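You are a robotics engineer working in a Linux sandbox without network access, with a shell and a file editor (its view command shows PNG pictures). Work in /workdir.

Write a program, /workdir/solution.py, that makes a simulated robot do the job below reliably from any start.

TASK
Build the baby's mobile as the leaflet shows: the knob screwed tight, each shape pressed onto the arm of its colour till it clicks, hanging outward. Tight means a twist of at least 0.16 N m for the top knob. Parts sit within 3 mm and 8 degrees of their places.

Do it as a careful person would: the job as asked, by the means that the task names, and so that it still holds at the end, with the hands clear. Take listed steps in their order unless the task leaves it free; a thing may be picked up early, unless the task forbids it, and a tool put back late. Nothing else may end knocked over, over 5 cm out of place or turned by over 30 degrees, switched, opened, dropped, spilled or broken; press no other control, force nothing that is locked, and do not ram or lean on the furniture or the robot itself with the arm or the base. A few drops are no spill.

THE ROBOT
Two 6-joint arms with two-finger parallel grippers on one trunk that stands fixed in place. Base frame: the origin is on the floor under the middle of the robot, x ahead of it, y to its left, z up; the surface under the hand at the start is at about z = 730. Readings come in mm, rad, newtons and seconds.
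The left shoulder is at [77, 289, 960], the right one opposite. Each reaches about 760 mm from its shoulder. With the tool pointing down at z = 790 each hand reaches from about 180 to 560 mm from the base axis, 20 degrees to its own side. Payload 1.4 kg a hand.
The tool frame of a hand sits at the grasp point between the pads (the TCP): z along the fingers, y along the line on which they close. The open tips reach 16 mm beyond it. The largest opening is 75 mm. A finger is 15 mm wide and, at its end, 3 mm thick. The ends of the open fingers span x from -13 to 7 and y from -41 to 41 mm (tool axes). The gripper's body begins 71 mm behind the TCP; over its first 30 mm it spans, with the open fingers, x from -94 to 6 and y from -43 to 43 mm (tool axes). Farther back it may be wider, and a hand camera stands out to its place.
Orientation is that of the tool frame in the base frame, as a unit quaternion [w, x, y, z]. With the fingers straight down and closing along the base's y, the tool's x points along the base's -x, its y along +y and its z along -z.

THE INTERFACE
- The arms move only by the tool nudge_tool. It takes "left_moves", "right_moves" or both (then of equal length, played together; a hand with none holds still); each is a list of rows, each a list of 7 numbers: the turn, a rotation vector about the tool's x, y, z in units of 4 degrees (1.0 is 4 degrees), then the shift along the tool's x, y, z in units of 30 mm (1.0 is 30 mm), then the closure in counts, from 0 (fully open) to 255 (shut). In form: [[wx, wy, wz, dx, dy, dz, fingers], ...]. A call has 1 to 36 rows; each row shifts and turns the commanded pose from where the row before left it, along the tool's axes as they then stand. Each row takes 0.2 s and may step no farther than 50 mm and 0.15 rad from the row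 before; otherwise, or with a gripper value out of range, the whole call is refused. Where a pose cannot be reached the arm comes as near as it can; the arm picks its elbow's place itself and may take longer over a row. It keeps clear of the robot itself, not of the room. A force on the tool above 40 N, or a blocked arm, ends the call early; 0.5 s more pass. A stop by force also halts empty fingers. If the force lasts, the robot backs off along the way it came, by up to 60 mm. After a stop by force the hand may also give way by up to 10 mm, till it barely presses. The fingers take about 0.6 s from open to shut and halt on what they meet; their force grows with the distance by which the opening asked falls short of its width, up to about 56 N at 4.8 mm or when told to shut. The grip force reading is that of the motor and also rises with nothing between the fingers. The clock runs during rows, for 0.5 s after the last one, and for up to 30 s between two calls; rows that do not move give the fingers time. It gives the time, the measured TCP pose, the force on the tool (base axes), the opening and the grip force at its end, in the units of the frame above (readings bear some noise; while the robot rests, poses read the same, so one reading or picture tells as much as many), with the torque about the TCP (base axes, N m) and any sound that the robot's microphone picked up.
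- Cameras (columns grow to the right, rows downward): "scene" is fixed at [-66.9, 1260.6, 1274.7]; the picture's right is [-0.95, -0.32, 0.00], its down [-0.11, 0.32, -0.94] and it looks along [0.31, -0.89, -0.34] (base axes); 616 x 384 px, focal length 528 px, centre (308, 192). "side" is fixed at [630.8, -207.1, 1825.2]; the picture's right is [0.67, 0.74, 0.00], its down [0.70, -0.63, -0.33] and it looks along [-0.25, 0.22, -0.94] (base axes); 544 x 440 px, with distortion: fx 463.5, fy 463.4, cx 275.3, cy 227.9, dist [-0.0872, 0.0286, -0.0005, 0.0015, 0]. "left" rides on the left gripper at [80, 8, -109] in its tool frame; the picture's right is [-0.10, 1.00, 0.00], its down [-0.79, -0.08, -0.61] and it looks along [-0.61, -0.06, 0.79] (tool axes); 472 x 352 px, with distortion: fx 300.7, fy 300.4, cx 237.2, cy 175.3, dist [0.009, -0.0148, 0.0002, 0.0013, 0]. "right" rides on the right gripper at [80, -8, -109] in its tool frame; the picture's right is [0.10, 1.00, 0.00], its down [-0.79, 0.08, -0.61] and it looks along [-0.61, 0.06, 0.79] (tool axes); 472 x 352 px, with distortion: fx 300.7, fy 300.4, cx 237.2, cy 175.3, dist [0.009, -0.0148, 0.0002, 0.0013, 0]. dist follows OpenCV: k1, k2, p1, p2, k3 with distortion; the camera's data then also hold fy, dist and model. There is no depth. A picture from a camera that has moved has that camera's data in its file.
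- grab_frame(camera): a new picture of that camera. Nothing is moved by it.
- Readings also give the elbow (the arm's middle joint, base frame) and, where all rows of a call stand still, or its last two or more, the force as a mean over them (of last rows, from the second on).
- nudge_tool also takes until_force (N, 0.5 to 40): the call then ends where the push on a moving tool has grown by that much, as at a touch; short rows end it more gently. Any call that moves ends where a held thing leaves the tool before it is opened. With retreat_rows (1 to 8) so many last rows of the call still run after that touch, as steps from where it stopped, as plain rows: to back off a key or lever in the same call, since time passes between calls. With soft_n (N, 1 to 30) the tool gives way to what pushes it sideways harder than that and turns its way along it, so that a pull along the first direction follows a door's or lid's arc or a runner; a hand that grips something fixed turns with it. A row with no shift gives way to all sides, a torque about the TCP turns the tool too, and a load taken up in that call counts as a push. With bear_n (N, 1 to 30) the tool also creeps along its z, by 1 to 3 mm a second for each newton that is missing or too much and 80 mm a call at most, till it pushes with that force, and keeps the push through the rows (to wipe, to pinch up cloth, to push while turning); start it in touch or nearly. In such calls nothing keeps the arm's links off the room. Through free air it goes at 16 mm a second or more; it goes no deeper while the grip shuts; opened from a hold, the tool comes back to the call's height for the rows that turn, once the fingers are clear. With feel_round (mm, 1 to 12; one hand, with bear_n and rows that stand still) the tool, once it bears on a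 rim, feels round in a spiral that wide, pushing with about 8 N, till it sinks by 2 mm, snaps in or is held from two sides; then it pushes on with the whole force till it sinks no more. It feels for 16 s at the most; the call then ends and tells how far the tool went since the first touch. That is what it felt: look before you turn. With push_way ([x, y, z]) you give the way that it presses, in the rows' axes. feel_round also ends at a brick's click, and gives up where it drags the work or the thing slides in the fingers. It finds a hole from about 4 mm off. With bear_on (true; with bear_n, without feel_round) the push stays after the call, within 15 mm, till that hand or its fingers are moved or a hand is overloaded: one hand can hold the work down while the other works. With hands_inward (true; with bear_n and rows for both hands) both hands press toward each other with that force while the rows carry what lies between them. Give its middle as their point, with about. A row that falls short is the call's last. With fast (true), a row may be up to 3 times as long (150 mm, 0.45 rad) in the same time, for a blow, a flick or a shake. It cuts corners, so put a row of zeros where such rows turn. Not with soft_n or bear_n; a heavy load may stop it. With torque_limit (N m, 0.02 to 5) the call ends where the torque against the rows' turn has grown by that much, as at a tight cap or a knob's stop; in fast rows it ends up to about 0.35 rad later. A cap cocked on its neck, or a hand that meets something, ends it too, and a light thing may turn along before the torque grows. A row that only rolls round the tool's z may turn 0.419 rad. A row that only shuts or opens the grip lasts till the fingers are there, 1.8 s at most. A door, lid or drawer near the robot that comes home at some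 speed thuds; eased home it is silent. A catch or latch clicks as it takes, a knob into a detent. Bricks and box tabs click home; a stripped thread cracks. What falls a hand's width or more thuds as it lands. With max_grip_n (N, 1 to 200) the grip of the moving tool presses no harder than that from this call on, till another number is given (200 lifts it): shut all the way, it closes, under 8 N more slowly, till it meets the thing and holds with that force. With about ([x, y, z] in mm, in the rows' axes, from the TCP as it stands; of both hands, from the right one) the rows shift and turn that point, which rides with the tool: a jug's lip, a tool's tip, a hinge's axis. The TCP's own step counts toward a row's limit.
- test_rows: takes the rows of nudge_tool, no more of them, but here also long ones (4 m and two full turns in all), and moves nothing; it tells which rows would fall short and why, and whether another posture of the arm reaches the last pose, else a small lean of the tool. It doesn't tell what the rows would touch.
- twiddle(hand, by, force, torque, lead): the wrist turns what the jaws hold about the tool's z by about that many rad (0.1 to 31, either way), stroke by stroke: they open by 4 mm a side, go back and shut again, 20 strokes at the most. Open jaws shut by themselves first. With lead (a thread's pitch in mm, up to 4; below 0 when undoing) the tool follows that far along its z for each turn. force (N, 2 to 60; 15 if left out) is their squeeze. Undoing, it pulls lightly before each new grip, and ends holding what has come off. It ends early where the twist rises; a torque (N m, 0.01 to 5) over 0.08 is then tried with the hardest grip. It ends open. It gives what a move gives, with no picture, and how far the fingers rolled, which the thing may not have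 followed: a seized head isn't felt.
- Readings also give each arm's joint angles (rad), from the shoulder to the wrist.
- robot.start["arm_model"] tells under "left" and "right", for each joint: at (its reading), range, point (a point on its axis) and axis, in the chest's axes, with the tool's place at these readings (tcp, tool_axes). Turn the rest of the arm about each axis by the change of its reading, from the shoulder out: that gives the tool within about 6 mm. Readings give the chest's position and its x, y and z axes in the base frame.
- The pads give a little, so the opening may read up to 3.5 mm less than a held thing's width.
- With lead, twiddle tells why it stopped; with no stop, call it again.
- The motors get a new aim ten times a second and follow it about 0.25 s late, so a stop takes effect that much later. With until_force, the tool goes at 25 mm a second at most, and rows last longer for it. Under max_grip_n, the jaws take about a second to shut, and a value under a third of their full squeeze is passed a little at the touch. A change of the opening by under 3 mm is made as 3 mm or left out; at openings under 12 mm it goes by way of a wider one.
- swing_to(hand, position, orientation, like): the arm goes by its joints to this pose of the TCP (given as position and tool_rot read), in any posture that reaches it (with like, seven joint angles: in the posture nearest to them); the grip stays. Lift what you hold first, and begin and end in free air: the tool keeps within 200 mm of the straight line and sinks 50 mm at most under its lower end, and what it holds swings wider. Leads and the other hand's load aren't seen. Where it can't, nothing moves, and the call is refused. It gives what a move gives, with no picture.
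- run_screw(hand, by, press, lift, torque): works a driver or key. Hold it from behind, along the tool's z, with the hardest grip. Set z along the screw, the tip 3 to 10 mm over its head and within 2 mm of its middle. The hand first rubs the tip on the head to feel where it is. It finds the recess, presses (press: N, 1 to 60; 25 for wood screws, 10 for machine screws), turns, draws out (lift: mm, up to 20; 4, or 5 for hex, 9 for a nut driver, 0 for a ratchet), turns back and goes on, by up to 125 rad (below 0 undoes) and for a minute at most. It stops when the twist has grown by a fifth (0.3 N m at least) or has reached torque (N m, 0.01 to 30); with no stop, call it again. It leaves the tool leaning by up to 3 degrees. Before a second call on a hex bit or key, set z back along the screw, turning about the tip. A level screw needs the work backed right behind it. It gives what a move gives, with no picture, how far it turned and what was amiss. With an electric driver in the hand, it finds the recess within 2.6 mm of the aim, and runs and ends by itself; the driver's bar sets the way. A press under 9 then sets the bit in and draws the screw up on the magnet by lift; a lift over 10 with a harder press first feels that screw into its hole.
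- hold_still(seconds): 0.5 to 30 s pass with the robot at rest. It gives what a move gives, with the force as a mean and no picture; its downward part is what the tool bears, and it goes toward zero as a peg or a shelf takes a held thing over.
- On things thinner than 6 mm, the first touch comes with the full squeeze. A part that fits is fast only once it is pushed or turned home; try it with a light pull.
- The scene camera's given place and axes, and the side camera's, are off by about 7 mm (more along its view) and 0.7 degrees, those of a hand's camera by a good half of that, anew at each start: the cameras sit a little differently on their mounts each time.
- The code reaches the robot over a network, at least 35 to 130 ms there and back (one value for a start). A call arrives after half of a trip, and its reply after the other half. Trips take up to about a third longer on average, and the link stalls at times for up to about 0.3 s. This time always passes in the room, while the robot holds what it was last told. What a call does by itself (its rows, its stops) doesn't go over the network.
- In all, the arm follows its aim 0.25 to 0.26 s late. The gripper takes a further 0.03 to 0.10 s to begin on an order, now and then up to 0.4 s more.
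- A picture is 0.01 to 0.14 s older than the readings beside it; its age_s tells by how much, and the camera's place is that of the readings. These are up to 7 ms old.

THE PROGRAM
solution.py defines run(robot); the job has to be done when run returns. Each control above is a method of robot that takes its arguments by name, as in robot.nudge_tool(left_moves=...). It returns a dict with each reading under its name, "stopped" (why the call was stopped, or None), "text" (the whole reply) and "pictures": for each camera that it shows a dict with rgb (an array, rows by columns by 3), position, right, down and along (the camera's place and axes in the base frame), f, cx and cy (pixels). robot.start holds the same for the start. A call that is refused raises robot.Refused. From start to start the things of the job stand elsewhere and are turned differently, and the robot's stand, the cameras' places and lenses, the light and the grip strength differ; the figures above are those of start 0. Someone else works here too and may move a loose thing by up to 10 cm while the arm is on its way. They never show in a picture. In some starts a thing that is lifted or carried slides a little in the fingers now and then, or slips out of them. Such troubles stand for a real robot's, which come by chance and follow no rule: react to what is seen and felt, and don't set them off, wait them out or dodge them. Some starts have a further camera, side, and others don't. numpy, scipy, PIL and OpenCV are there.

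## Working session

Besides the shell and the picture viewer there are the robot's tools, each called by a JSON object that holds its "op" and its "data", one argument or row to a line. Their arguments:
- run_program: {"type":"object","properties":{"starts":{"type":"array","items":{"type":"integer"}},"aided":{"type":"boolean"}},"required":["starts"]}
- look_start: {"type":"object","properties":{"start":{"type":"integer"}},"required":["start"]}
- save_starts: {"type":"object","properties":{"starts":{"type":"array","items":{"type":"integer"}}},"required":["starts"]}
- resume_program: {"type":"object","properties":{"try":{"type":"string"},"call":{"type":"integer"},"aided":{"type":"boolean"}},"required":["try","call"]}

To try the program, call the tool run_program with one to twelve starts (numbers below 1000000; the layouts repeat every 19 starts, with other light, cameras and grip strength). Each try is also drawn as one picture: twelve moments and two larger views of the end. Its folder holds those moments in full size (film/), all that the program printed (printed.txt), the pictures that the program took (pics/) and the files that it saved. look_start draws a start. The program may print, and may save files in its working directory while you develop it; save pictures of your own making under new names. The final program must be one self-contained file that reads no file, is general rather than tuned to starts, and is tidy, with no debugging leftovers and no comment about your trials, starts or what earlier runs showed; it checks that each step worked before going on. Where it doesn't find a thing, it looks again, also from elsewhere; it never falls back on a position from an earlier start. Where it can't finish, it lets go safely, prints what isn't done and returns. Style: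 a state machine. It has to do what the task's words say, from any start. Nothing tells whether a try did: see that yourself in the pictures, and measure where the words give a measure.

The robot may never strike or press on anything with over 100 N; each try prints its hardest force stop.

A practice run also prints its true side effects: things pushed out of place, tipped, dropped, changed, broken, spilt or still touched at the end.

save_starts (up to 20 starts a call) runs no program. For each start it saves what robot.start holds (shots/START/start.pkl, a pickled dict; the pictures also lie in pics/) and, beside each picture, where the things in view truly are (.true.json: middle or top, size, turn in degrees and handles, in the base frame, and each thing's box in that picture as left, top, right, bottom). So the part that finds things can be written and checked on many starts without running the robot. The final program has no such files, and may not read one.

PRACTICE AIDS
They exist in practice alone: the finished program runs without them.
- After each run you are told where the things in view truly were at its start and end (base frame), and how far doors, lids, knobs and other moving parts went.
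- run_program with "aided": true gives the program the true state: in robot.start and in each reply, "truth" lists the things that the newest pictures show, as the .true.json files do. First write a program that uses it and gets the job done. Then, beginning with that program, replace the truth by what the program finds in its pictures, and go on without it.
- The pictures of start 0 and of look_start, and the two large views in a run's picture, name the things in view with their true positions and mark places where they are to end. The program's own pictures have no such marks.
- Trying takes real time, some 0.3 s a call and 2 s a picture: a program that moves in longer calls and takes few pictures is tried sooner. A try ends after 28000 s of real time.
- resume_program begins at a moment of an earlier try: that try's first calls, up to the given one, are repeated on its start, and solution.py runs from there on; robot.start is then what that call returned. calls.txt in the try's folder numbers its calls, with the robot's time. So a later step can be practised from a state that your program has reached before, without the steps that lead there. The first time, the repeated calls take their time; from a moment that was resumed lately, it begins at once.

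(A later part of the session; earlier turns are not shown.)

{"op": "run_program", "data": {
  "starts": [85,104,108,109,110,113,107,111,112,100,101,103],
  "aided": true
}}

```text
start 85: the program ran to its end; ended at 2119 s after 1119 calls; force stops 0; side effects: none; picture: runs/048_start85/film.png
truly, at the start (base frame, mm): weighted foot middle [385.0, -182.0, 760.0], turned 91.0 degrees; mobile mast middle [265.0, -69.0, 749.0], turned 95.0 degrees; hub disc middle [509.0, 248.0, 743.0], turned -53.0 degrees; yellow and blue arm middle [432.0, 264.0, 748.0], turned -96.0 degrees; pink and teal arm middle [290.0, 220.0, 748.0], turned -91.0 degrees; orange and purple arm middle [355.0, 219.0, 748.0], turned 89.0 degrees; top knob middle [447.0, 49.0, 751.0], turned 117.0 degrees; yellow hanging star middle [509.0, -141.0, 740.0], turned -172.0 degrees; blue hanging cloud middle [319.0, -455.0, 799.0], turned -1.0 degrees; pink hanging heart middle [264.0, -372.0, 744.0], turned 92.0 degrees; teal hanging fish middle [449.0, -458.0, 800.0], turned -1.0 degrees; orange hanging sun middle [217.0, -298.0, 742.0], turned 179.0 degrees; purple hanging moon middle [463.0, -7.0, 755.0], turned 6.0 degrees; green project board middle [365.0, -71.0, 782.0], turned -91.0 degrees; baby mobile leaflet middle [688.0, -132.0, 863.0], turned -92.0 degrees
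truly, at the end (base frame, mm): weighted foot middle [293.0, -54.0, 760.0], turned -115.0 degrees; mobile mast middle [293.0, -54.0, 856.0], turned 1.0 degrees; hub disc middle [292.0, -54.0, 915.0], turned 0.0 degrees; yellow and blue arm middle [293.0, -54.0, 928.0], turned -119.0 degrees; pink and teal arm middle [293.0, -54.0, 938.0], turned -59.0 degrees; orange and purple arm middle [293.0, -54.0, 948.0], turned 0.0 degrees; top knob middle [293.0, -54.0, 961.0], turned -159.0 degrees; yellow hanging star middle [237.0, -151.0, 897.0], turned -124.0 degrees; blue hanging cloud middle [347.0, 44.0, 903.0], turned -118.0 degrees; pink hanging heart middle [350.0, -151.0, 907.0], turned -61.0 degrees; teal hanging fish middle [236.0, 42.0, 913.0], turned -61.0 degrees; orange hanging sun middle [405.0, -54.0, 915.0], turned -2.0 degrees; purple hanging moon middle [181.0, -49.0, 915.0], turned -1.0 degrees; toddler t-shirt middle [508.0, 538.0, 765.0], its own corners (two of the hem, then the upper outer ends) [[415.0, 514.0, 734.0], [508.0, 508.0, 731.0], [584.0, 473.0, 733.0], [476.0, 633.0, 731.0]], the middle of its top edge [599.0, 579.0, 739.0], 22% lying open; green project board middle [365.0, -71.0, 782.0], turned -91.0 degrees
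[79 157s] pick (moon): it has been moved
[741 1327s] hang_on (sun): it doesn't go onto its seat
[1119 2119s] The mobile is built.
calls 1119 clock 2119 real 3315 cpu 314

start 104: the program ran to its end; ended at 2139 s after 1098 calls; force stops 0; side effects: none; picture: runs/048_start104/film.png
truly, at the start (base frame, mm): weighted foot middle [385.0, -182.0, 760.0], turned 91.0 degrees; mobile mast middle [265.0, -69.0, 749.0], turned 95.0 degrees; hub disc middle [509.0, 248.0, 743.0], turned -53.0 degrees; yellow and blue arm middle [432.0, 264.0, 748.0], turned -96.0 degrees; pink and teal arm middle [290.0, 220.0, 748.0], turned -91.0 degrees; orange and purple arm middle [355.0, 219.0, 748.0], turned 89.0 degrees; top knob middle [447.0, 49.0, 751.0], turned 117.0 degrees; yellow hanging star middle [509.0, -141.0, 740.0], turned -172.0 degrees; blue hanging cloud middle [319.0, -455.0, 799.0], turned -1.0 degrees; pink hanging heart middle [264.0, -372.0, 744.0], turned 92.0 degrees; teal hanging fish middle [449.0, -458.0, 800.0], turned -1.0 degrees; orange hanging sun middle [217.0, -298.0, 742.0], turned 179.0 degrees; purple hanging moon middle [463.0, -7.0, 755.0], turned 6.0 degrees; green project board middle [365.0, -71.0, 782.0], turned -91.0 degrees; toddler t-shirt middle [508.0, 538.0, 765.0], its own corners (two of the hem, then the upper outer ends) [[415.0, 514.0, 734.0], [508.0, 508.0, 731.0], [584.0, 473.0, 733.0], [476.0, 633.0, 731.0]], the middle of its top edge [599.0, 579.0, 739.0], 22% lying open; baby mobile leaflet middle [688.0, -132.0, 863.0], turned -92.0 degrees
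truly, at the end (base frame, mm): weighted foot middle [303.0, -42.0, 760.0], turned -110.0 degrees; mobile mast middle [303.0, -42.0, 856.0], turned 6.0 degrees; hub disc middle [302.0, -42.0, 915.0], turned 4.0 degrees; yellow and blue arm middle [302.0, -42.0, 928.0], turned -116.0 degrees; pink and teal arm middle [302.0, -42.0, 938.0], turned -56.0 degrees; orange and purple arm middle [303.0, -42.0, 948.0], turned 4.0 degrees; top knob middle [303.0, -42.0, 961.0], turned -154.0 degrees; yellow hanging star middle [252.0, -143.0, 897.0], turned -119.0 degrees; blue hanging cloud middle [352.0, 58.0, 903.0], turned -116.0 degrees; pink hanging heart middle [365.0, -136.0, 907.0], turned -55.0 degrees; teal hanging fish middle [241.0, 51.0, 913.0], turned -58.0 degrees; orange hanging sun middle [415.0, -35.0, 915.0], turned 3.0 degrees; purple hanging moon middle [191.0, -44.0, 915.0], turned 2.0 degrees; toddler t-shirt middle [508.0, 538.0, 765.0], its own corners (two of the hem, then the upper outer ends) [[415.0, 514.0, 734.0], [508.0, 508.0, 731.0], [584.0, 473.0, 733.0], [476.0, 633.0, 731.0]], the middle of its top edge [599.0, 579.0, 739.0], 22% lying open; green project board middle [365.0, -71.0, 782.0], turned -91.0 degrees
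[295 535s] pick (pink/teal arm): the left hand was stopped: stopped in row 6 (left hand): the held thing left the tool; the commanded pose is now the measured one
[619 1168s] hang_on (fish): out of the right hand's reach
[913 1771s] pick (star): the fingers are 0 mm apart, not 18
[1098 2139s] The mobile is built.
calls 1098 clock 2139 real 3281 cpu 305

start 108: the program ran to its end; ended at 1487 s after 777 calls; force stops 0; side effects: none; picture: runs/048_start108/film.png
truly, at the start (base frame, mm): weighted foot middle [476.0, 2.0, 760.0], turned -75.0 degrees; mobile mast middle [275.0, 15.0, 749.0], turned 117.0 degrees; hub disc middle [514.0, 302.0, 743.0], turned -123.0 degrees; yellow and blue arm middle [425.0, 305.0, 748.0], turned -90.0 degrees; pink and teal arm middle [292.0, 289.0, 748.0], turned 92.0 degrees; orange and purple arm middle [360.0, 305.0, 748.0], turned 90.0 degrees; top knob middle [573.0, 376.0, 742.0], turned -78.0 degrees; yellow hanging star middle [531.0, -163.0, 743.0], turned -15.0 degrees; blue hanging cloud middle [335.0, -370.0, 799.0], turned 0.0 degrees; pink hanging heart middle [249.0, -204.0, 744.0], turned -118.0 degrees; teal hanging fish middle [465.0, -370.0, 800.0], turned 0.0 degrees; orange hanging sun middle [316.0, -292.0, 745.0], turned -112.0 degrees; purple hanging moon middle [557.0, -309.0, 753.0], turned 0.0 degrees; green project board middle [375.0, 15.0, 782.0], turned -90.0 degrees; baby mobile leaflet middle [716.0, 59.0, 863.0], turned -91.0 degrees
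truly, at the end (base frame, mm): weighted foot middle [378.0, 79.0, 760.0], turned 33.0 degrees; mobile mast middle [378.0, 79.0, 856.0], turned -91.0 degrees; hub disc middle [378.0, 79.0, 915.0], turned -32.0 degrees; yellow and blue arm middle [379.0, 79.0, 928.0], turned -33.0 degrees; pink and teal arm middle [378.0, 79.0, 938.0], turned 28.0 degrees; orange and purple arm middle [379.0, 79.0, 948.0], turned 88.0 degrees; top knob middle [378.0, 79.0, 961.0], turned 12.0 degrees; yellow hanging star middle [472.0, 17.0, 897.0], turned -37.0 degrees; blue hanging cloud middle [285.0, 140.0, 903.0], turned -31.0 degrees; pink hanging heart middle [477.0, 131.0, 907.0], turned 25.0 degrees; teal hanging fish middle [279.0, 26.0, 913.0], turned 25.0 degrees; orange hanging sun middle [383.0, 191.0, 915.0], turned 87.0 degrees; purple hanging moon middle [368.0, -33.0, 915.0], turned 87.0 degrees
[777 1487s] The mobile is built.
calls 777 clock 1487 real 2446 cpu 247

start 109: the program ran to its end; ended at 1105 s after 646 calls; force stops 0; side effects: wm knob is still touched; picture: runs/048_start109/film.png
truly, at the start (base frame, mm): weighted foot middle [392.0, -76.0, 760.0], turned -33.0 degrees; mobile mast middle [275.0, 11.0, 749.0], turned 94.0 degrees; hub disc middle [636.0, 357.0, 734.0], turned -129.0 degrees; yellow and blue arm middle [425.0, 301.0, 748.0], turned -90.0 degrees; pink and teal arm middle [295.0, 301.0, 748.0], turned -90.0 degrees; orange and purple arm middle [360.0, 301.0, 748.0], turned 90.0 degrees; top knob middle [521.0, 79.0, 751.0], turned 29.0 degrees; yellow hanging star middle [524.0, -329.0, 740.0], turned -153.0 degrees; blue hanging cloud middle [335.0, -374.0, 799.0], turned 0.0 degrees; pink hanging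 heart middle [268.0, -320.0, 744.0], turned 128.0 degrees; teal hanging fish middle [465.0, -374.0, 800.0], turned 0.0 degrees; orange hanging sun middle [262.0, -413.0, 745.0], turned 11.0 degrees; purple hanging moon middle [513.0, -136.0, 755.0], turned 100.0 degrees; green project board middle [375.0, 11.0, 782.0], turned -90.0 degrees; baby mobile leaflet middle [709.0, 68.0, 863.0], turned -84.0 degrees
truly, at the end (base frame, mm): weighted foot middle [300.0, 53.0, 760.0], turned -90.0 degrees; mobile mast middle [300.0, 54.0, 856.0], turned -90.0 degrees; hub disc middle [299.0, 53.0, 915.0], turned 150.0 degrees; yellow and blue arm middle [300.0, 54.0, 928.0], turned 151.0 degrees; pink and teal arm middle [299.0, 54.0, 938.0], turned -150.0 degrees; orange and purple arm middle [299.0, 54.0, 948.0], turned -90.0 degrees; top knob middle [304.0, 54.0, 977.0], turned 127.0 degrees; yellow hanging star middle [524.0, -329.0, 740.0], turned -153.0 degrees; blue hanging cloud middle [335.0, -374.0, 799.0], turned 0.0 degrees; pink hanging heart middle [268.0, -320.0, 744.0], turned 128.0 degrees; teal hanging fish middle [465.0, -374.0, 800.0], turned 0.0 degrees; orange hanging sun middle [262.0, -413.0, 745.0], turned 11.0 degrees; purple hanging moon middle [513.0, -136.0, 755.0], turned 100.0 degrees; green project board middle [375.0, 11.0, 782.0], turned -90.0 degrees; baby mobile leaflet middle [709.0, 68.0, 863.0], turned -84.0 degrees
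[63 118s] lay (mast): the left hand rests on something
[296 546s] verify (orange/purple arm): it hasn't gone home
[342 634s] choose (knob): no grasp in reach
[347 664s] choose (knob): no grasp in reach
[351 678s] choose (knob): no grasp in reach
[646 1104s] start_thread (knob): it doesn't go onto its seat
calls 646 clock 1104 real 1869 cpu 195

start 110: the program ran to its end; ended at 236 s after 138 calls; force stops 7, the hardest at 46 N; side effects: wm foot is still touched; picture: runs/048_start110/film.png
truly, at the start (base frame, mm): weighted foot middle [475.0, 24.0, 760.0], turned 87.0 degrees; mobile mast middle [320.0, 87.0, 749.0], turned 104.0 degrees; hub disc middle [738.0, 360.0, 734.0], turned -4.0 degrees; yellow and blue arm middle [468.0, 378.0, 748.0], turned -90.0 degrees; pink and teal arm middle [325.0, 460.0, 748.0], turned 79.0 degrees; orange and purple arm middle [403.0, 378.0, 748.0], turned 90.0 degrees; top knob middle [470.0, 189.0, 751.0], turned 61.0 degrees; yellow hanging star middle [489.0, -167.0, 745.0], turned 93.0 degrees; blue hanging cloud middle [383.0, -297.0, 799.0], turned 0.0 degrees; pink hanging heart middle [303.0, -128.0, 744.0], turned -104.0 degrees; teal hanging fish middle [513.0, -297.0, 800.0], turned 0.0 degrees; orange hanging sun middle [315.0, -178.0, 745.0], turned -172.0 degrees; purple hanging moon middle [575.0, -359.0, 755.0], turned -50.0 degrees; green project board middle [420.0, 88.0, 782.0], turned -90.0 degrees
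truly, at the end (base frame, mm): weighted foot middle [299.0, 82.0, 780.0], turned 150.0 degrees; mobile mast middle [338.0, 71.0, 749.0], turned 11.0 degrees; hub disc middle [738.0, 360.0, 734.0], turned -4.0 degrees; yellow and blue arm middle [468.0, 378.0, 748.0], turned -90.0 degrees; pink and teal arm middle [325.0, 460.0, 748.0], turned 79.0 degrees; orange and purple arm middle [403.0, 378.0, 748.0], turned 90.0 degrees; top knob middle [470.0, 189.0, 751.0], turned 61.0 degrees; yellow hanging star middle [489.0, -167.0, 745.0], turned 93.0 degrees; blue hanging cloud middle [383.0, -297.0, 799.0], turned 0.0 degrees; pink hanging heart middle [303.0, -128.0, 744.0], turned -104.0 degrees; teal hanging fish middle [513.0, -297.0, 800.0], turned 0.0 degrees; orange hanging sun middle [315.0, -178.0, 745.0], turned -172.0 degrees; purple hanging moon middle [575.0, -359.0, 755.0], turned -51.0 degrees; green project board middle [420.0, 88.0, 782.0], turned -90.0 degrees; baby mobile leaflet middle [741.0, 60.0, 863.0], turned -100.0 degrees
[82 177s] lay (foot): the left hand rests on something
[89 187s] lay (foot): the left hand rests on something
[96 196s] lay (foot): the left hand was stopped: stopped in row 3 (left hand): the force on the tool passed its limit at 45 N (the readings are from after the stop); the commanded pose is now the measured one
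[103 203s] lay (foot): the left hand was stopped: stopped in row 3 (left hand): the force on the tool passed its limit at 43 N (the readings are from after the stop); the commanded pose is now the measured one
[110 209s] lay (foot): the left hand was stopped: stopped in row 3 (left hand): the force on the tool passed its limit at 44 N (the readings are from after the stop); the commanded pose is now the measured one
[117 216s] lay (foot): the left hand was stopped: stopped in row 2 (left hand): the force on the tool passed its limit at 46 N (the readings are from after the stop); the commanded pose is now the measured one
[124 223s] lay (foot): the left hand was stopped: stopped in row 3 (left hand): the force on the tool passed its limit at 46 N (the readings are from after the stop); the commanded pose is now the measured one
[131 230s] lay (foot): the left hand was stopped: stopped in row 3 (left hand): the force on the tool passed its limit at 45 N (the readings are from after the stop); the commanded pose is now the measured one
[138 236s] lay (foot): the left hand was stopped: stopped in row 2 (left hand): the force on the tool passed its limit at 44 N (the readings are from after the stop); the commanded pose is now the measured one
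calls 138 clock 236 real 354 cpu 45

start 113: the program ran to its end; ended at 1870 s after 931 calls; force stops 0; side effects: none; picture: runs/048_start113/film.png
truly, at the start (base frame, mm): weighted foot middle [508.0, 52.0, 760.0], turned -90.0 degrees; mobile mast middle [368.0, 52.0, 749.0], turned 100.0 degrees; hub disc middle [693.0, 323.0, 734.0], turned -159.0 degrees; yellow and blue arm middle [519.0, 342.0, 748.0], turned -90.0 degrees; pink and teal arm middle [378.0, 330.0, 748.0], turned 87.0 degrees; orange and purple arm middle [458.0, 280.0, 748.0], turned -92.0 degrees; top knob middle [561.0, 156.0, 751.0], turned 144.0 degrees; yellow hanging star middle [628.0, -58.0, 740.0], turned 135.0 degrees; blue hanging cloud middle [427.0, -333.0, 799.0], turned 0.0 degrees; pink hanging heart middle [351.0, -121.0, 744.0], turned -156.0 degrees; teal hanging fish middle [557.0, -334.0, 800.0], turned 0.0 degrees; orange hanging sun middle [365.0, -224.0, 745.0], turned 42.0 degrees; purple hanging moon middle [653.0, -214.0, 750.0], turned 0.0 degrees; green project board middle [468.0, 52.0, 782.0], turned -90.0 degrees
truly, at the end (base frame, mm): weighted foot middle [358.0, 112.0, 760.0], turned -117.0 degrees; mobile mast middle [358.0, 112.0, 856.0], turned 178.0 degrees; hub disc middle [358.0, 112.0, 915.0], turned -2.0 degrees; yellow and blue arm middle [358.0, 113.0, 928.0], turned 57.0 degrees; pink and teal arm middle [358.0, 113.0, 938.0], turned 117.0 degrees; orange and purple arm middle [358.0, 113.0, 948.0], turned 177.0 degrees; top knob middle [358.0, 112.0, 961.0], turned -22.0 degrees; yellow hanging star middle [419.0, 207.0, 897.0], turned 57.0 degrees; blue hanging cloud middle [297.0, 18.0, 903.0],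 turned 57.0 degrees; pink hanging heart middle [307.0, 213.0, 907.0], turned 116.0 degrees; teal hanging fish middle [408.0, 13.0, 913.0], turned 114.0 degrees; orange hanging sun middle [246.0, 119.0, 915.0], turned 174.0 degrees; purple hanging moon middle [470.0, 102.0, 915.0], turned 179.0 degrees
[931 1870s] The mobile is built.
calls 931 clock 1870 real 2956 cpu 309

start 107: the program ran to its end; ended at 1849 s after 968 calls; force stops 0; side effects: none; picture: runs/048_start107/film.png
truly, at the start (base frame, mm): weighted foot middle [375.0, -227.0, 760.0], turned -86.0 degrees; mobile mast middle [275.0, -135.0, 749.0], turned 90.0 degrees; hub disc middle [533.0, 3.0, 743.0], turned 113.0 degrees; yellow and blue arm middle [425.0, 155.0, 748.0], turned -90.0 degrees; pink and teal arm middle [269.0, 177.0, 748.0], turned -89.0 degrees; orange and purple arm middle [360.0, 155.0, 748.0], turned 90.0 degrees; top knob middle [481.0, 151.0, 751.0], turned -43.0 degrees; yellow hanging star middle [520.0, -214.0, 745.0], turned 98.0 degrees; blue hanging cloud middle [336.0, -520.0, 799.0], turned 0.0 degrees; pink hanging heart middle [263.0, -469.0, 744.0], turned 133.0 degrees; teal hanging fish middle [466.0, -520.0, 800.0], turned 0.0 degrees; orange hanging sun middle [315.0, -349.0, 745.0], turned 109.0 degrees; purple hanging moon middle [425.0, -432.0, 755.0], turned 178.0 degrees; green project board middle [375.0, -135.0, 782.0], turned -90.0 degrees
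truly, at the end (base frame, mm): weighted foot middle [366.0, -44.0, 760.0], turned -128.0 degrees; mobile mast middle [366.0, -44.0, 856.0], turned 108.0 degrees; hub disc middle [365.0, -44.0, 915.0], turned 167.0 degrees; yellow and blue arm middle [365.0, -44.0, 928.0], turned 107.0 degrees; pink and teal arm middle [365.0, -44.0, 938.0], turned 167.0 degrees; orange and purple arm middle [365.0, -44.0, 948.0], turned -133.0 degrees; top knob middle [366.0, -44.0, 961.0], turned 35.0 degrees; yellow hanging star middle [332.0, 63.0, 897.0], turned 107.0 degrees; blue hanging cloud middle [398.0, -151.0, 903.0], turned 106.0 degrees; pink hanging heart middle [256.0, -18.0, 907.0], turned 166.0 degrees; teal hanging fish middle [474.0, -69.0, 913.0], turned 169.0 degrees; orange hanging sun middle [289.0, -126.0, 915.0], turned -134.0 degrees; purple hanging moon middle [446.0, 34.0, 915.0], turned -135.0 degrees; toddler t-shirt middle [508.0, 488.0, 765.0], its own corners (two of the hem, then the upper outer ends) [[415.0, 464.0, 734.0], [508.0, 458.0, 731.0], [584.0, 423.0, 733.0], [476.0, 584.0, 731.0]], the middle of its top edge [599.0, 529.0, 739.0], 22% lying open; green project board middle [375.0, -135.0, 782.0], turned -90.0 degrees
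[157 285s] verify (disc): it hasn't gone home
[968 1849s] The mobile is built.
calls 968 clock 1849 real 2941 cpu 280

start 111: the program ran to its end; ended at 787 s after 432 calls; force stops 0; side effects: wm knob is still touched; picture: runs/048_start111/film.png
truly, at the start (base frame, mm): weighted foot middle [419.0, -164.0, 760.0], turned -115.0 degrees; mobile mast middle [271.0, -89.0, 749.0], turned 104.0 degrees; hub disc middle [522.0, -28.0, 743.0], turned 176.0 degrees; yellow and blue arm middle [504.0, 327.0, 748.0], turned 30.0 degrees; pink and teal arm middle [287.0, 202.0, 748.0], turned -89.0 degrees; orange and purple arm middle [352.0, 291.0, 748.0], turned 85.0 degrees; top knob middle [425.0, 54.0, 751.0], turned 16.0 degrees; yellow hanging star middle [427.0, -528.0, 745.0], turned 3.0 degrees; blue hanging cloud middle [338.0, -473.0, 799.0], turned 1.0 degrees; pink hanging heart middle [234.0, -262.0, 745.0], turned -128.0 degrees; teal hanging fish middle [468.0, -471.0, 800.0], turned 1.0 degrees; orange hanging sun middle [280.0, -452.0, 745.0], turned 43.0 degrees; purple hanging moon middle [493.0, -364.0, 755.0], turned 111.0 degrees; green project board middle [371.0, -87.0, 782.0], turned -89.0 degrees; baby mobile leaflet middle [689.0, -32.0, 863.0], turned -87.0 degrees
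truly, at the end (base frame, mm): weighted foot middle [358.0, 32.0, 760.0], turned -89.0 degrees; mobile mast middle [220.0, 340.0, 936.0], turned 35.0 degrees; hub disc middle [244.0, 352.0, 989.0], turned -84.0 degrees; yellow and blue arm middle [250.0, 354.0, 1001.0], turned 35.0 degrees; pink and teal arm middle [254.0, 356.0, 1010.0], turned 96.0 degrees; orange and purple arm middle [258.0, 358.0, 1018.0], turned 151.0 degrees; top knob middle [266.0, 362.0, 1037.0], turned 95.0 degrees; yellow hanging star middle [427.0, -528.0, 745.0], turned 3.0 degrees; blue hanging cloud middle [338.0, -473.0, 799.0], turned 1.0 degrees; pink hanging heart middle [234.0, -262.0, 745.0], turned -128.0 degrees; teal hanging fish middle [468.0, -471.0, 800.0], turned 1.0 degrees; orange hanging sun middle [280.0, -452.0, 745.0], turned 43.0 degrees; purple hanging moon middle [493.0, -364.0, 755.0], turned 111.0 degrees; green project board middle [371.0, -87.0, 782.0], turned -89.0 degrees; toddler t-shirt middle [508.0, 538.0, 765.0], its own corners (two of the hem, then the upper outer ends) [[415.0, 514.0, 734.0], [508.0, 508.0, 731.0], [584.0, 473.0, 733.0], [476.0, 633.0, 731.0]], the middle of its top edge [599.0, 579.0, 739.0], 22% lying open
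[71 137s] pick (foot): it has been moved
[327 571s] verify (knob): it hasn't gone home
[347 611s] carry (knob): its seat isn't where it was
[362 650s] locate (knob): the mobile doesn't show as it was built
[376 675s] locate (knob): the mobile doesn't show as it was built
[390 702s] locate (knob): the mobile doesn't show as it was built
[404 732s] locate (knob): the mobile doesn't show as it was built
[418 758s] locate (knob): the mobile doesn't show as it was built
[432 787s] locate (knob): the mobile doesn't show as it was built
calls 432 clock 787 real 1778 cpu 188

start 112: the program ran to its end; ended at 1631 s after 837 calls; force stops 0; side effects: none; picture: runs/048_start112/film.png
truly, at the start (base frame, mm): weighted foot middle [478.0, -80.0, 760.0], turned 46.0 degrees; mobile mast middle [325.0, 15.0, 749.0], turned 103.0 degrees; hub disc middle [548.0, 52.0, 743.0], turned 94.0 degrees; yellow and blue arm middle [623.0, 383.0, 739.0], turned -87.0 degrees; pink and teal arm middle [324.0, 328.0, 748.0], turned -73.0 degrees; orange and purple arm middle [410.0, 305.0, 748.0], turned 90.0 degrees; top knob middle [492.0, 293.0, 751.0], turned 50.0 degrees; yellow hanging star middle [583.0, -368.0, 745.0], turned 97.0 degrees; blue hanging cloud middle [386.0, -370.0, 799.0], turned 0.0 degrees; pink hanging heart middle [285.0, -386.0, 742.0], turned -180.0 degrees; teal hanging fish middle [516.0, -370.0, 800.0], turned 0.0 degrees; orange hanging sun middle [314.0, -277.0, 745.0], turned -72.0 degrees; purple hanging moon middle [481.0, 134.0, 755.0], turned 5.0 degrees; green project board middle [425.0, 15.0, 782.0], turned -90.0 degrees
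truly, at the end (base frame, mm): weighted foot middle [303.0, 16.0, 760.0], turned 103.0 degrees; mobile mast middle [303.0, 16.0, 856.0], turned 158.0 degrees; hub disc middle [303.0, 16.0, 915.0], turned 97.0 degrees; yellow and blue arm middle [303.0, 16.0, 928.0], turned -83.0 degrees; pink and teal arm middle [303.0, 16.0, 938.0], turned -23.0 degrees; orange and purple arm middle [303.0, 16.0, 948.0], turned 37.0 degrees; top knob middle [303.0, 16.0, 961.0], turned 34.0 degrees; yellow hanging star middle [317.0, -95.0, 897.0], turned -83.0 degrees; blue hanging cloud middle [288.0, 127.0, 903.0], turned -84.0 degrees; pink hanging heart middle [406.0, -27.0, 907.0], turned -25.0 degrees; teal hanging fish middle [199.0, 60.0, 913.0], turned -25.0 degrees; orange hanging sun middle [392.0, 83.0, 915.0], turned 38.0 degrees; purple hanging moon middle [210.0, -47.0, 915.0], turned 37.0 degrees
[222 412s] pick (pink/teal arm): it has been moved
[837 1631s] The mobile is built.
calls 837 clock 1631 real 2661 cpu 223

start 100: the program ran to its end; ended at 1738 s after 889 calls; force stops 0; side effects: none; picture: runs/048_start100/film.png
truly, at the start (base frame, mm): weighted foot middle [386.0, -7.0, 760.0], turned -31.0 degrees; mobile mast middle [272.0, -1.0, 749.0], turned 95.0 degrees; hub disc middle [458.0, 168.0, 743.0], turned 107.0 degrees; yellow and blue arm middle [418.0, 392.0, 748.0], turned -88.0 degrees; pink and teal arm middle [283.0, 290.0, 748.0], turned -88.0 degrees; orange and purple arm middle [348.0, 291.0, 748.0], turned 92.0 degrees; top knob middle [614.0, 331.0, 742.0], turned -170.0 degrees; yellow hanging star middle [553.0, -326.0, 741.0], turned -45.0 degrees; blue hanging cloud middle [344.0, -384.0,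 799.0], turned 2.0 degrees; pink hanging heart middle [335.0, -465.0, 741.0], turned -53.0 degrees; teal hanging fish middle [474.0, -380.0, 800.0], turned 2.0 degrees; orange hanging sun middle [274.0, -406.0, 745.0], turned -1.0 degrees; purple hanging moon middle [524.0, 19.0, 755.0], turned 9.0 degrees; green project board middle [372.0, 2.0, 782.0], turned -88.0 degrees; baby mobile leaflet middle [703.0, 71.0, 863.0], turned -84.0 degrees
truly, at the end (base frame, mm): weighted foot middle [311.0, 43.0, 760.0], turned 130.0 degrees; mobile mast middle [311.0, 43.0, 856.0], turned -174.0 degrees; hub disc middle [311.0, 43.0, 915.0], turned -115.0 degrees; yellow and blue arm middle [311.0, 44.0, 928.0], turned -55.0 degrees; pink and teal arm middle [311.0, 44.0, 938.0], turned 5.0 degrees; orange and purple arm middle [311.0, 44.0, 948.0], turned 65.0 degrees; top knob middle [311.0, 43.0, 961.0], turned -68.0 degrees; yellow hanging star middle [375.0, -48.0, 897.0], turned -58.0 degrees; blue hanging cloud middle [245.0, 135.0, 903.0], turned -54.0 degrees; pink hanging heart middle [422.0, 54.0, 907.0], turned 1.0 degrees; teal hanging fish middle [199.0, 33.0, 913.0], turned 2.0 degrees; orange hanging sun middle [358.0, 145.0, 915.0], turned 62.0 degrees; purple hanging moon middle [259.0, -56.0, 915.0], turned 66.0 degrees
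[889 1738s] The mobile is built.
calls 889 clock 1738 real 2752 cpu 305

start 101: the program ran to its end; ended at 1898 s after 962 calls; force stops 0; side effects: none; picture: runs/048_start101/film.png
truly, at the start (base frame, mm): weighted foot middle [380.0, -246.0, 760.0], turned 98.0 degrees; mobile mast middle [275.0, -135.0, 749.0], turned 91.0 degrees; hub disc middle [609.0, 217.0, 734.0], turned -63.0 degrees; yellow and blue arm middle [423.0, 90.0, 748.0], turned -83.0 degrees; pink and teal arm middle [295.0, 155.0, 748.0], turned -90.0 degrees; orange and purple arm middle [360.0, 155.0, 748.0], turned 90.0 degrees; top knob middle [525.0, 145.0, 751.0], turned 122.0 degrees; yellow hanging star middle [537.0, -162.0, 741.0], turned 3.0 degrees; blue hanging cloud middle [335.0, -520.0, 799.0], turned 0.0 degrees; pink hanging heart middle [309.0, -580.0, 740.0], turned 93.0 degrees; teal hanging fish middle [465.0, -520.0, 800.0], turned 0.0 degrees; orange hanging sun middle [244.0, -473.0, 744.0], turned 180.0 degrees; purple hanging moon middle [569.0, -439.0, 752.0], turned 0.0 degrees; green project board middle [375.0, -135.0, 782.0], turned -90.0 degrees
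truly, at the end (base frame, mm): weighted foot middle [298.0, -43.0, 760.0], turned 144.0 degrees; mobile mast middle [298.0, -43.0, 856.0], turned 140.0 degrees; hub disc middle [298.0, -43.0, 915.0], turned -102.0 degrees; yellow and blue arm middle [298.0, -43.0, 928.0], turned -42.0 degrees; pink and teal arm middle [298.0, -43.0, 938.0], turned 18.0 degrees; orange and purple arm middle [298.0, -43.0, 948.0], turned 78.0 degrees; top knob middle [298.0, -43.0, 961.0], turned 86.0 degrees; yellow hanging star middle [381.0, -118.0, 897.0], turned -43.0 degrees; blue hanging cloud middle [216.0, 33.0, 903.0], turned -45.0 degrees; pink hanging heart middle [405.0, -9.0, 907.0], turned 16.0 degrees; teal hanging fish middle [191.0, -77.0, 913.0], turned 15.0 degrees; orange hanging sun middle [321.0, 66.0, 915.0], turned 77.0 degrees; purple hanging moon middle [270.0, -151.0, 915.0], turned 75.0 degrees; toddler t-shirt middle [508.0, 488.0, 765.0], its own corners (two of the hem, then the upper outer ends) [[415.0, 464.0, 734.0], [508.0, 458.0, 731.0], [584.0, 423.0, 733.0], [476.0, 583.0, 731.0]], the middle of its top edge [599.0, 529.0, 739.0], 22% lying open; green project board middle [375.0, -135.0, 782.0], turned -90.0 degrees
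[692 1300s] pick (moon): the right hand hasn't followed its command
[732 1412s] pick (moon): the fingers are 0 mm apart, not 19
[754 1448s] pick (moon): the fingers are 0 mm apart, not 20
[962 1898s] The mobile is built.
calls 962 clock 1898 real 2965 cpu 284

start 103: the program ran to its end; ended at 2289 s after 1261 calls; force stops 0; side effects: none; picture: runs/048_start103/film.png
truly, at the start (base frame, mm): weighted foot middle [527.0, -192.0, 760.0], turned -85.0 degrees; mobile mast middle [316.0, -145.0, 749.0], turned 117.0 degrees; hub disc middle [522.0, -20.0, 743.0], turned 139.0 degrees; yellow and blue arm middle [476.0, 212.0, 748.0], turned -98.0 degrees; pink and teal arm middle [344.0, 144.0, 748.0], turned -92.0 degrees; orange and purple arm middle [409.0, 142.0, 748.0], turned 88.0 degrees; top knob middle [452.0, -50.0, 751.0], turned -5.0 degrees; yellow hanging star middle [449.0, -411.0, 745.0], turned 89.0 degrees; blue hanging cloud middle [366.0, -532.0, 799.0], turned -2.0 degrees; pink hanging heart middle [276.0, -469.0, 744.0], turned 178.0 degrees; teal hanging fish middle [496.0, -535.0, 800.0], turned -2.0 degrees; orange hanging sun middle [265.0, -328.0, 741.0], turned 178.0 degrees; purple hanging moon middle [555.0, -371.0, 755.0], turned 5.0 degrees; green project board middle [416.0, -148.0, 782.0], turned -92.0 degrees
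truly, at the end (base frame, mm): weighted foot middle [310.0, 52.0, 760.0], turned 45.0 degrees; mobile mast middle [310.0, 52.0, 856.0], turned 161.0 degrees; hub disc middle [310.0, 51.0, 915.0], turned -140.0 degrees; yellow and blue arm middle [310.0, 51.0, 928.0], turned 39.0 degrees; pink and teal arm middle [310.0, 51.0, 938.0], turned 100.0 degrees; orange and purple arm middle [310.0, 51.0, 948.0], turned 160.0 degrees; top knob middle [310.0, 52.0, 961.0], turned 66.0 degrees; yellow hanging star middle [397.0, 122.0, 897.0], turned 36.0 degrees; blue hanging cloud middle [223.0, -20.0, 903.0], turned 38.0 degrees; pink hanging heart middle [291.0, 162.0, 907.0], turned 99.0 degrees; teal hanging fish middle [329.0, -59.0, 913.0], turned 98.0 degrees; orange hanging sun middle [205.0, 90.0, 915.0], turned 161.0 degrees; purple hanging moon middle [413.0, 7.0, 915.0], turned 160.0 degrees; green project board middle [416.0, -148.0, 782.0], turned -92.0 degrees; toddler t-shirt middle [558.0, 488.0, 765.0], its own corners (two of the hem, then the upper outer ends) [[465.0, 464.0, 734.0], [558.0, 458.0, 731.0], [634.0, 423.0, 733.0], [526.0, 583.0, 731.0]], the middle of its top edge [649.0, 529.0, 739.0], 22% lying open
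[90 166s] pick (orange/purple arm): the left hand was stopped: stopped in row 6 (left hand): the held thing left the tool; the commanded pose is now the measured one
[127 249s] pick (foot): it has been moved
[148 286s] carry (foot): the right hand was stopped: stopped in row 4 (right hand): the held thing left the tool; the commanded pose is now the measured one
[982 1764s] verify (moon): it hasn't gone home
[1261 2289s] The mobile is built.
calls 1261 clock 2289 real 3517 cpu 270
```

```bash
cd /workdir; python3 dev/z3.py 48; ./ff 048_start110 34 90 look 210
```

```text
runs/048_start103 moon [982 1764s] seated [ -0.17   0.26   2.03   1.08   5.75 -17.45] [-0.4  -1.39] 0.2480520196121933
runs/048_start109 snaps 0
runs/048_start110 snaps 0
runs/048_start111 snaps 0
54 0.23 0.65 [0.43 0.52 0.53 0.87 1.53 4.43] [-0.62 -0.28 -0.19 -0.16]
--- 048_start110 34-90
[34] == CHOOSE None
[34] == LOCATE foot
[36] look#36 left board:1.00/0 foot:0.90/8 mast:0.61/12 leaflet:0.97/2
[36] == CHOOSE foot
[36] == LOCATE mast
[39] look#39 right board:1.00/4 star:0.94/2 leaflet:0.97/1 | MISS mast s0.29 f0.94 c0.46 x23 L399 sh0.83
[41] recapture mast mast [0]
[41] look#41 right board:1.00/1 star:0.94/1 leaflet:1.00/1 mast:0.72/1
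[43] look#43 right board:1.00/7 star:0.92/1 leaflet:0.97/8 | MISS mast s0.49 f0.93 c0.52 x26 L417 sh0.84
[43] == CHOOSE mast
[43] == LOCATE disc
[45] look#45 left disc:0.94/4
[45] == CHOOSE disc
[45] == LOCATE yellow/blue arm
[47] look#47 left board:1.00/2 orange:0.99/2 yellow:0.98/1
[47] == CHOOSE yellow/blue arm
[47] == LOCATE pink/teal arm
[49] look#49 left pink:0.97/2 | FOUND pink/teal arm
[51] look#51 left board:1.00/1 pink:0.97/1 orange:0.95/2
[51] == CHOOSE pink/teal arm
[51] == LOCATE knob
[54] look#54 left board:1.00/3 knob:1.00/0 yellow:0.98/5 orange:0.84/0 disc:0.81/6
[54] == CHOOSE knob
[54] == LOCATE cloud
[56] recapture mast mast [0]
[56] look#56 right board:0.96/2 cloud:0.87/0 fish:0.97/0 star:0.97/0 moon:0.93/0 leaflet:0.72/5 mast:0.79/5
[56] == CHOOSE cloud
[56] == LOCATE mast
[59] recapture mast mast [2]
[59] look#59 right board:1.00/1 star:0.95/0 foot:1.00/1 leaflet:0.97/1 mast:0.74/4
[59] == CHOOSE mast
[59] == LOCATE moon
[61] look#61 right board:0.98/2 fish:0.92/2 moon:0.94/1
[61] == CHOOSE moon
[61] == LOCATE heart
[63] look#63 right board:0.91/5 heart:0.95/2 sun:0.99/1 foot:1.00/0
[63] == CHOOSE heart
[63] == LOCATE sun
[65] look#65 right board:0.95/5 sun:0.98/0 heart:0.87/1 cloud:0.76/3 star:0.99/0
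[65] == CHOOSE sun
[65] == PICK foot left cost 0.4 w 44 [320. 75.] lean 20/20
[69] look#69 left board:0.99/1 foot:0.85/1 star:0.90/1 | MISS mast s0.34 f0.61 c0.42 x19 L414 sh0.73
[71] look#71 left board:1.00/3 foot:0.88/4 star:0.94/3 | MISS mast s0.22 f0.53 c0.53 x30 L326 sh0.52
[75] at grasp [-0.21 -0.1 -1.54] [ 1. -0.3 6. ]
[76] gripped 45.2 44.4
[78] look#78 left foot:0.89/4 | MISS star s1.00 f0.87 c1.00 x32 L123 sh0.38 | MISS mast s0.28 f0.57 c0.52 x2 L310 sh0.49
[78] lifted 45.2 [-0.12 0.42 -1.73 -0.08 -0.09 -4.6 ]
[78] == CARRY foot
[80] look#80 left foot:0.88/1 orange:0.94/3 yellow:0.94/2
[80] == LAY foot left cost 0.2 w 44 [320. 75.] lean 19/20
[82] lay (foot): the left hand rests on something
[82] == RECOVER foot
[85] look#85 left foot:0.86/1 orange:0.94/1 yellow:0.95/1 leaflet:0.97/28
[85] == CHOOSE foot
[85] == CARRY foot
[87] look#87 left foot:0.87/0 orange:0.95/4 yellow:0.98/0 leaflet:0.97/5
[87] == LAY foot left cost 0.2 w 44 [320. 75.] lean 20/20
[89] lay (foot): the left hand rests on something
[89] == RECOVER foot
```

```bash
cd /workdir && ./ff 048_start110 0 34 look 260 | grep -i "mast\|=="; dev/r.sh dev/show.py 048_start110 3 1.0 "36,39,41,56,59,69" None;  dev/r.sh dev/q2.py 048_start110 0 90 mast | awk '{print $NF,$(NF-1),$(NF-2),$(NF-3),$(NF-4)}' | uniq -c
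```

```text
[0] == SURVEY None
[12] look#11 left left:0.89/9 board:0.97/2 foot:0.97/2 mast:0.80/4 disc:0.88/2 yellow:0.97/0 orange:0.84/0 knob:1.00/1 | FOUND orange/purple arm | FOUND knob | FOUND foot | FOUND disc | FOUND mast | FOUND yellow/blue arm
[12] look#12 right right:0.99/0 board:0.85/0 foot:0.96/3 mast:0.72/2 cloud:0.95/0 fish:0.97/0 moon:0.89/1 star:0.97/0 | FOUND fish | FOUND moon | FOUND star | FOUND cloud
[14] look#14 left board:0.95/1 knob:1.00/1 foot:0.96/0 yellow:0.94/0 mast:0.73/3 star:0.82/1 cloud:0.97/1 heart:0.97/4 sun:0.95/2 | FOUND heart | FOUND sun
[16] look#16 left board:1.00/1 knob:1.00/1 foot:0.93/1 disc:0.86/13 | MISS mast s0.45 f1.00 c0.43 x1 L264 sh0.87
[25] look#25 right board:0.98/6 star:0.98/0 foot:0.99/3 mast:0.85/3 orange:0.84/3
[27] recapture mast mast [0]
[27] look#27 right board:0.95/2 star:0.97/0 foot:0.95/3 disc:0.70/1 fish:0.96/1 moon:0.93/1 mast:0.71/3
[34] == CHOOSE None
[34] == LOCATE foot
recapture mast mast [0]
recapture mast mast [0]
recapture mast mast [2]
     48 90 104.0 749.0] 87.0, [320.0,
      1 90 44.0 749.0] 87.0, [320.0,
      1 90 9.0 749.0] 86.0, [321.0,
      1 90 7.0 749.0] 86.0, [322.0,
      2 90 81.0 749.0] 86.0, [322.0,
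      1 90 7.0 749.0] 86.0, [323.0,
      1 90 6.0 749.0] 85.0, [324.0,
      1 90 5.0 749.0] 84.0, [325.0,
```

View /workdir/v/a.png

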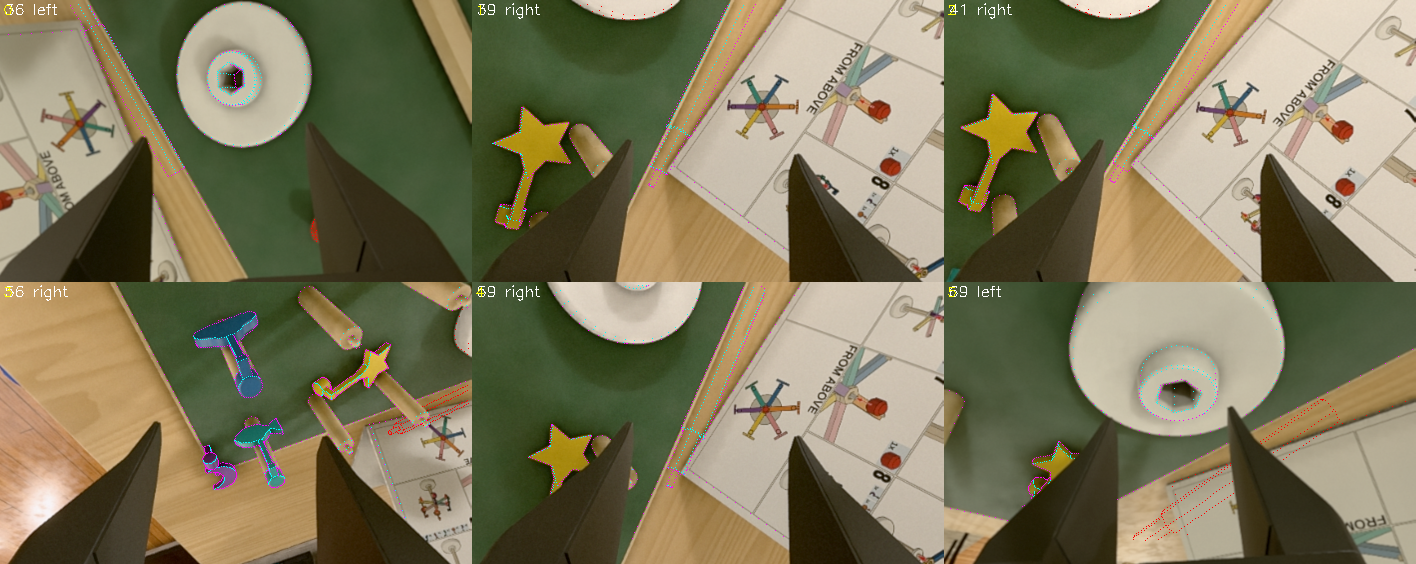

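```bash
cd /workdir && ./ff 048_start111 292 347 "" 190; ./ff 048_start111 320 327 look 230 | grep look; dev/r.sh dev/q2.py 048_start111 300 345 knob | cut -c1-120 | awk 'NR%2==0'
```

```text
--- 048_start111 292-347
[295] recapture pink/teal arm mast [0]
[295] recapture orange/purple arm mast [2, 5]
[295] == CHOOSE foot
[295] == PICK knob left cost 0.4 w 29 seat lean 20/21
[303] at grasp [-1.03 0.5 0. ] [-2.7 1.6 1.6]
[304] gripped 28.2 29.2
[306] lifted 28.2 [-0.73 0.58 -0.3 0.09 0.9 0.17]
[306] == CARRY knob
[308] == START_THREAD knob
[313] fit [-0.16 0.8 11.75 -0.15 0.18 0.71] 0.18 [-3.4 3.8 -2.6] mast [366.31 24.78] [-0.3 -0.22]
[318] recapture orange/purple arm mast [40, 33, 7, 11, 10]
[319] fit [ 0.02 0.46 7.41 -0.16 -0.01 0.15] 0.17 [-3.7 2.5 -1.4] mast [366.55 24.8 ] [-0.34 -0.45]
[320] peck 0 [-0.62 -0.8 -0.47 0.69 0.48 0.13] [-3.3 4.6 -2.2]
[322] == RELEASE knob
[324] resync [ 0.37 5.92 -10.55 50.6 -0.73 -2.11]
[325] == VERIFY knob
[326] recapture yellow/blue arm foot [37, 76, 410]
[326] recapture yellow/blue arm mast [33, 458]
[326] recapture yellow/blue arm foot [39, 78, 409]
[326] recapture pink/teal arm mast [33, 224]
[326] recapture pink/teal arm foot [55, 4, 218]
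[326] recapture pink/teal arm mast [49, 212]
[326] recapture pink/teal arm foot [68, 4, 216]
[326] recapture orange/purple arm mast [60, 483]
[326] recapture orange/purple arm foot [126, 47, 395]
[326] recapture knob mast [19, 9]
[326] recapture yellow/blue arm mast [21, 413]
[326] recapture yellow/blue arm foot [21, 58, 374]
[326] recapture yellow/blue arm mast [23, 404]
[326] recapture yellow/blue arm foot [22, 57, 375]
[326] recapture pink/teal arm mast [36, 289]
[326] recapture pink/teal arm foot [36, 11, 346]
[326] recapture pink/teal arm mast [43, 308]
[326] recapture pink/teal arm foot [36, 11, 303]
[326] recapture orange/purple arm foot [229, 27, 290]
[326] recapture orange/purple arm mast [49, 484]
[326] recapture orange/purple arm foot [139, 31, 401]
[326] recapture knob knob [0]
[326] regain [np.float64(246.1638170745024), np.float64(1530.6493184333863)]
[327] recapture yellow/blue arm mast [2, 19]
[327] seated [-0.36 -0.2 5.97 0.66 -0.63 -0. ] [-0.29 -0.29] 0.21733920657634667
[327] verify (knob): it hasn't gone home
[327] == RECOVER knob
[329] recapture orange/purple arm mast [22, 22, 3, 23, 7]
[329] recapture knob knob [0]
[329] == CHOOSE knob
[329] == LOCATE knob
[333] == CHOOSE knob
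[333] == PICK knob left cost 0.5 w 29 seat lean 20/20
[342] at grasp [ 0.65 -0.14 -0.61] [-0.4 0.7 1.6]
[343] gripped 27.8 29.2
[345] regain [np.float64(198.51517083625376), np.float64(1784.0907067667852)]
[345] lifted 27.8 [ 0.18 0.4 0.17 0.62 -0.59 0.25]
[345] == CARRY knob
[347] regain [0, np.float64(2102.7559064291854)]
[347] carry (knob): its seat isn't where it was
[347] == RECOVER knob
[326] look#326 left board:0.98/1 foot:1.00/0 mast:1.00/4 moon:0.87/1 cloud:0.98/0 fish:0.88/0 sun:0.86/0 star:0.75/0 knob:0.98/10 | MISS yellow/blue arm s0.24 f0.56 c0.72 x28 L735 sh0.73 | MISS pink/teal arm s0.27 f0.58 c0.68 x20 
[327] look#327 right board:1.00/0 mast:0.80/6 yellow:0.97/6 pink:0.97/0 orange:0.82/2 knob:0.74/1
302 left 4 [479. 210. 769.] [-2.  1.  2.] [478.0, 215.0, 751.0] 96.0 0
304 left 5 [481. 209. 767.] [-5.  1.  2.] [479.0, 215.0, 752.0] 96.0 0
307 left 24 [ 348.   13. 1009.] [-2.  1.  0.] [355.0, 30.0, 990.0] 116.0 1
311 left 9 [ 352.   16. 1000.] [-3.  4. -3.] [357.0, 32.0, 981.0] 116.0 1
315 left 9 [354.  14. 996.] [ 1. -1.  2.] [359.0, 31.0, 978.0] 115.0 1
317 left 9 [353.  15. 995.] [-4.  2. -1.] [357.0, 32.0, 977.0] 116.0 1
321 left 19 [356.  12. 983.] [-5.  3. -0.] [356.0, 30.0, 968.0] 4.0 1
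323 left 2 [356.  12. 984.] [ 0. -0. -0.] [358.0, 32.0, 968.0] 4.0 0
325 right 0 [ 297. -102. 1074.] [-1. -1. -1.] [358.0, 32.0, 968.0] 4.0 0
330 left 2 [ 375.   19. 1028.] [-4.  2. -2.] [358.0, 32.0, 968.0] 4.0 0
332 left 15 [ 300.   11. 1075.] [ 2. -3.  2.] [358.0, 32.0, 968.0] 4.0 0
335 left 20 [ 350.   30. 1030.] [-3.  2. -2.] [358.0, 32.0, 968.0] 4.0 0
339 left 9 [ 352.   23. 1003.] [-3.  2. -3.] [358.0, 32.0, 968.0] 4.0 0
341 left 4 [353.  15. 989.] [1. 0. 2.] [358.0, 32.0, 968.0] 4.0 0
343 left 5 [355.  14. 986.] [-3.  3. -0.] [358.0, 31.0, 968.0] 4.0 0
```

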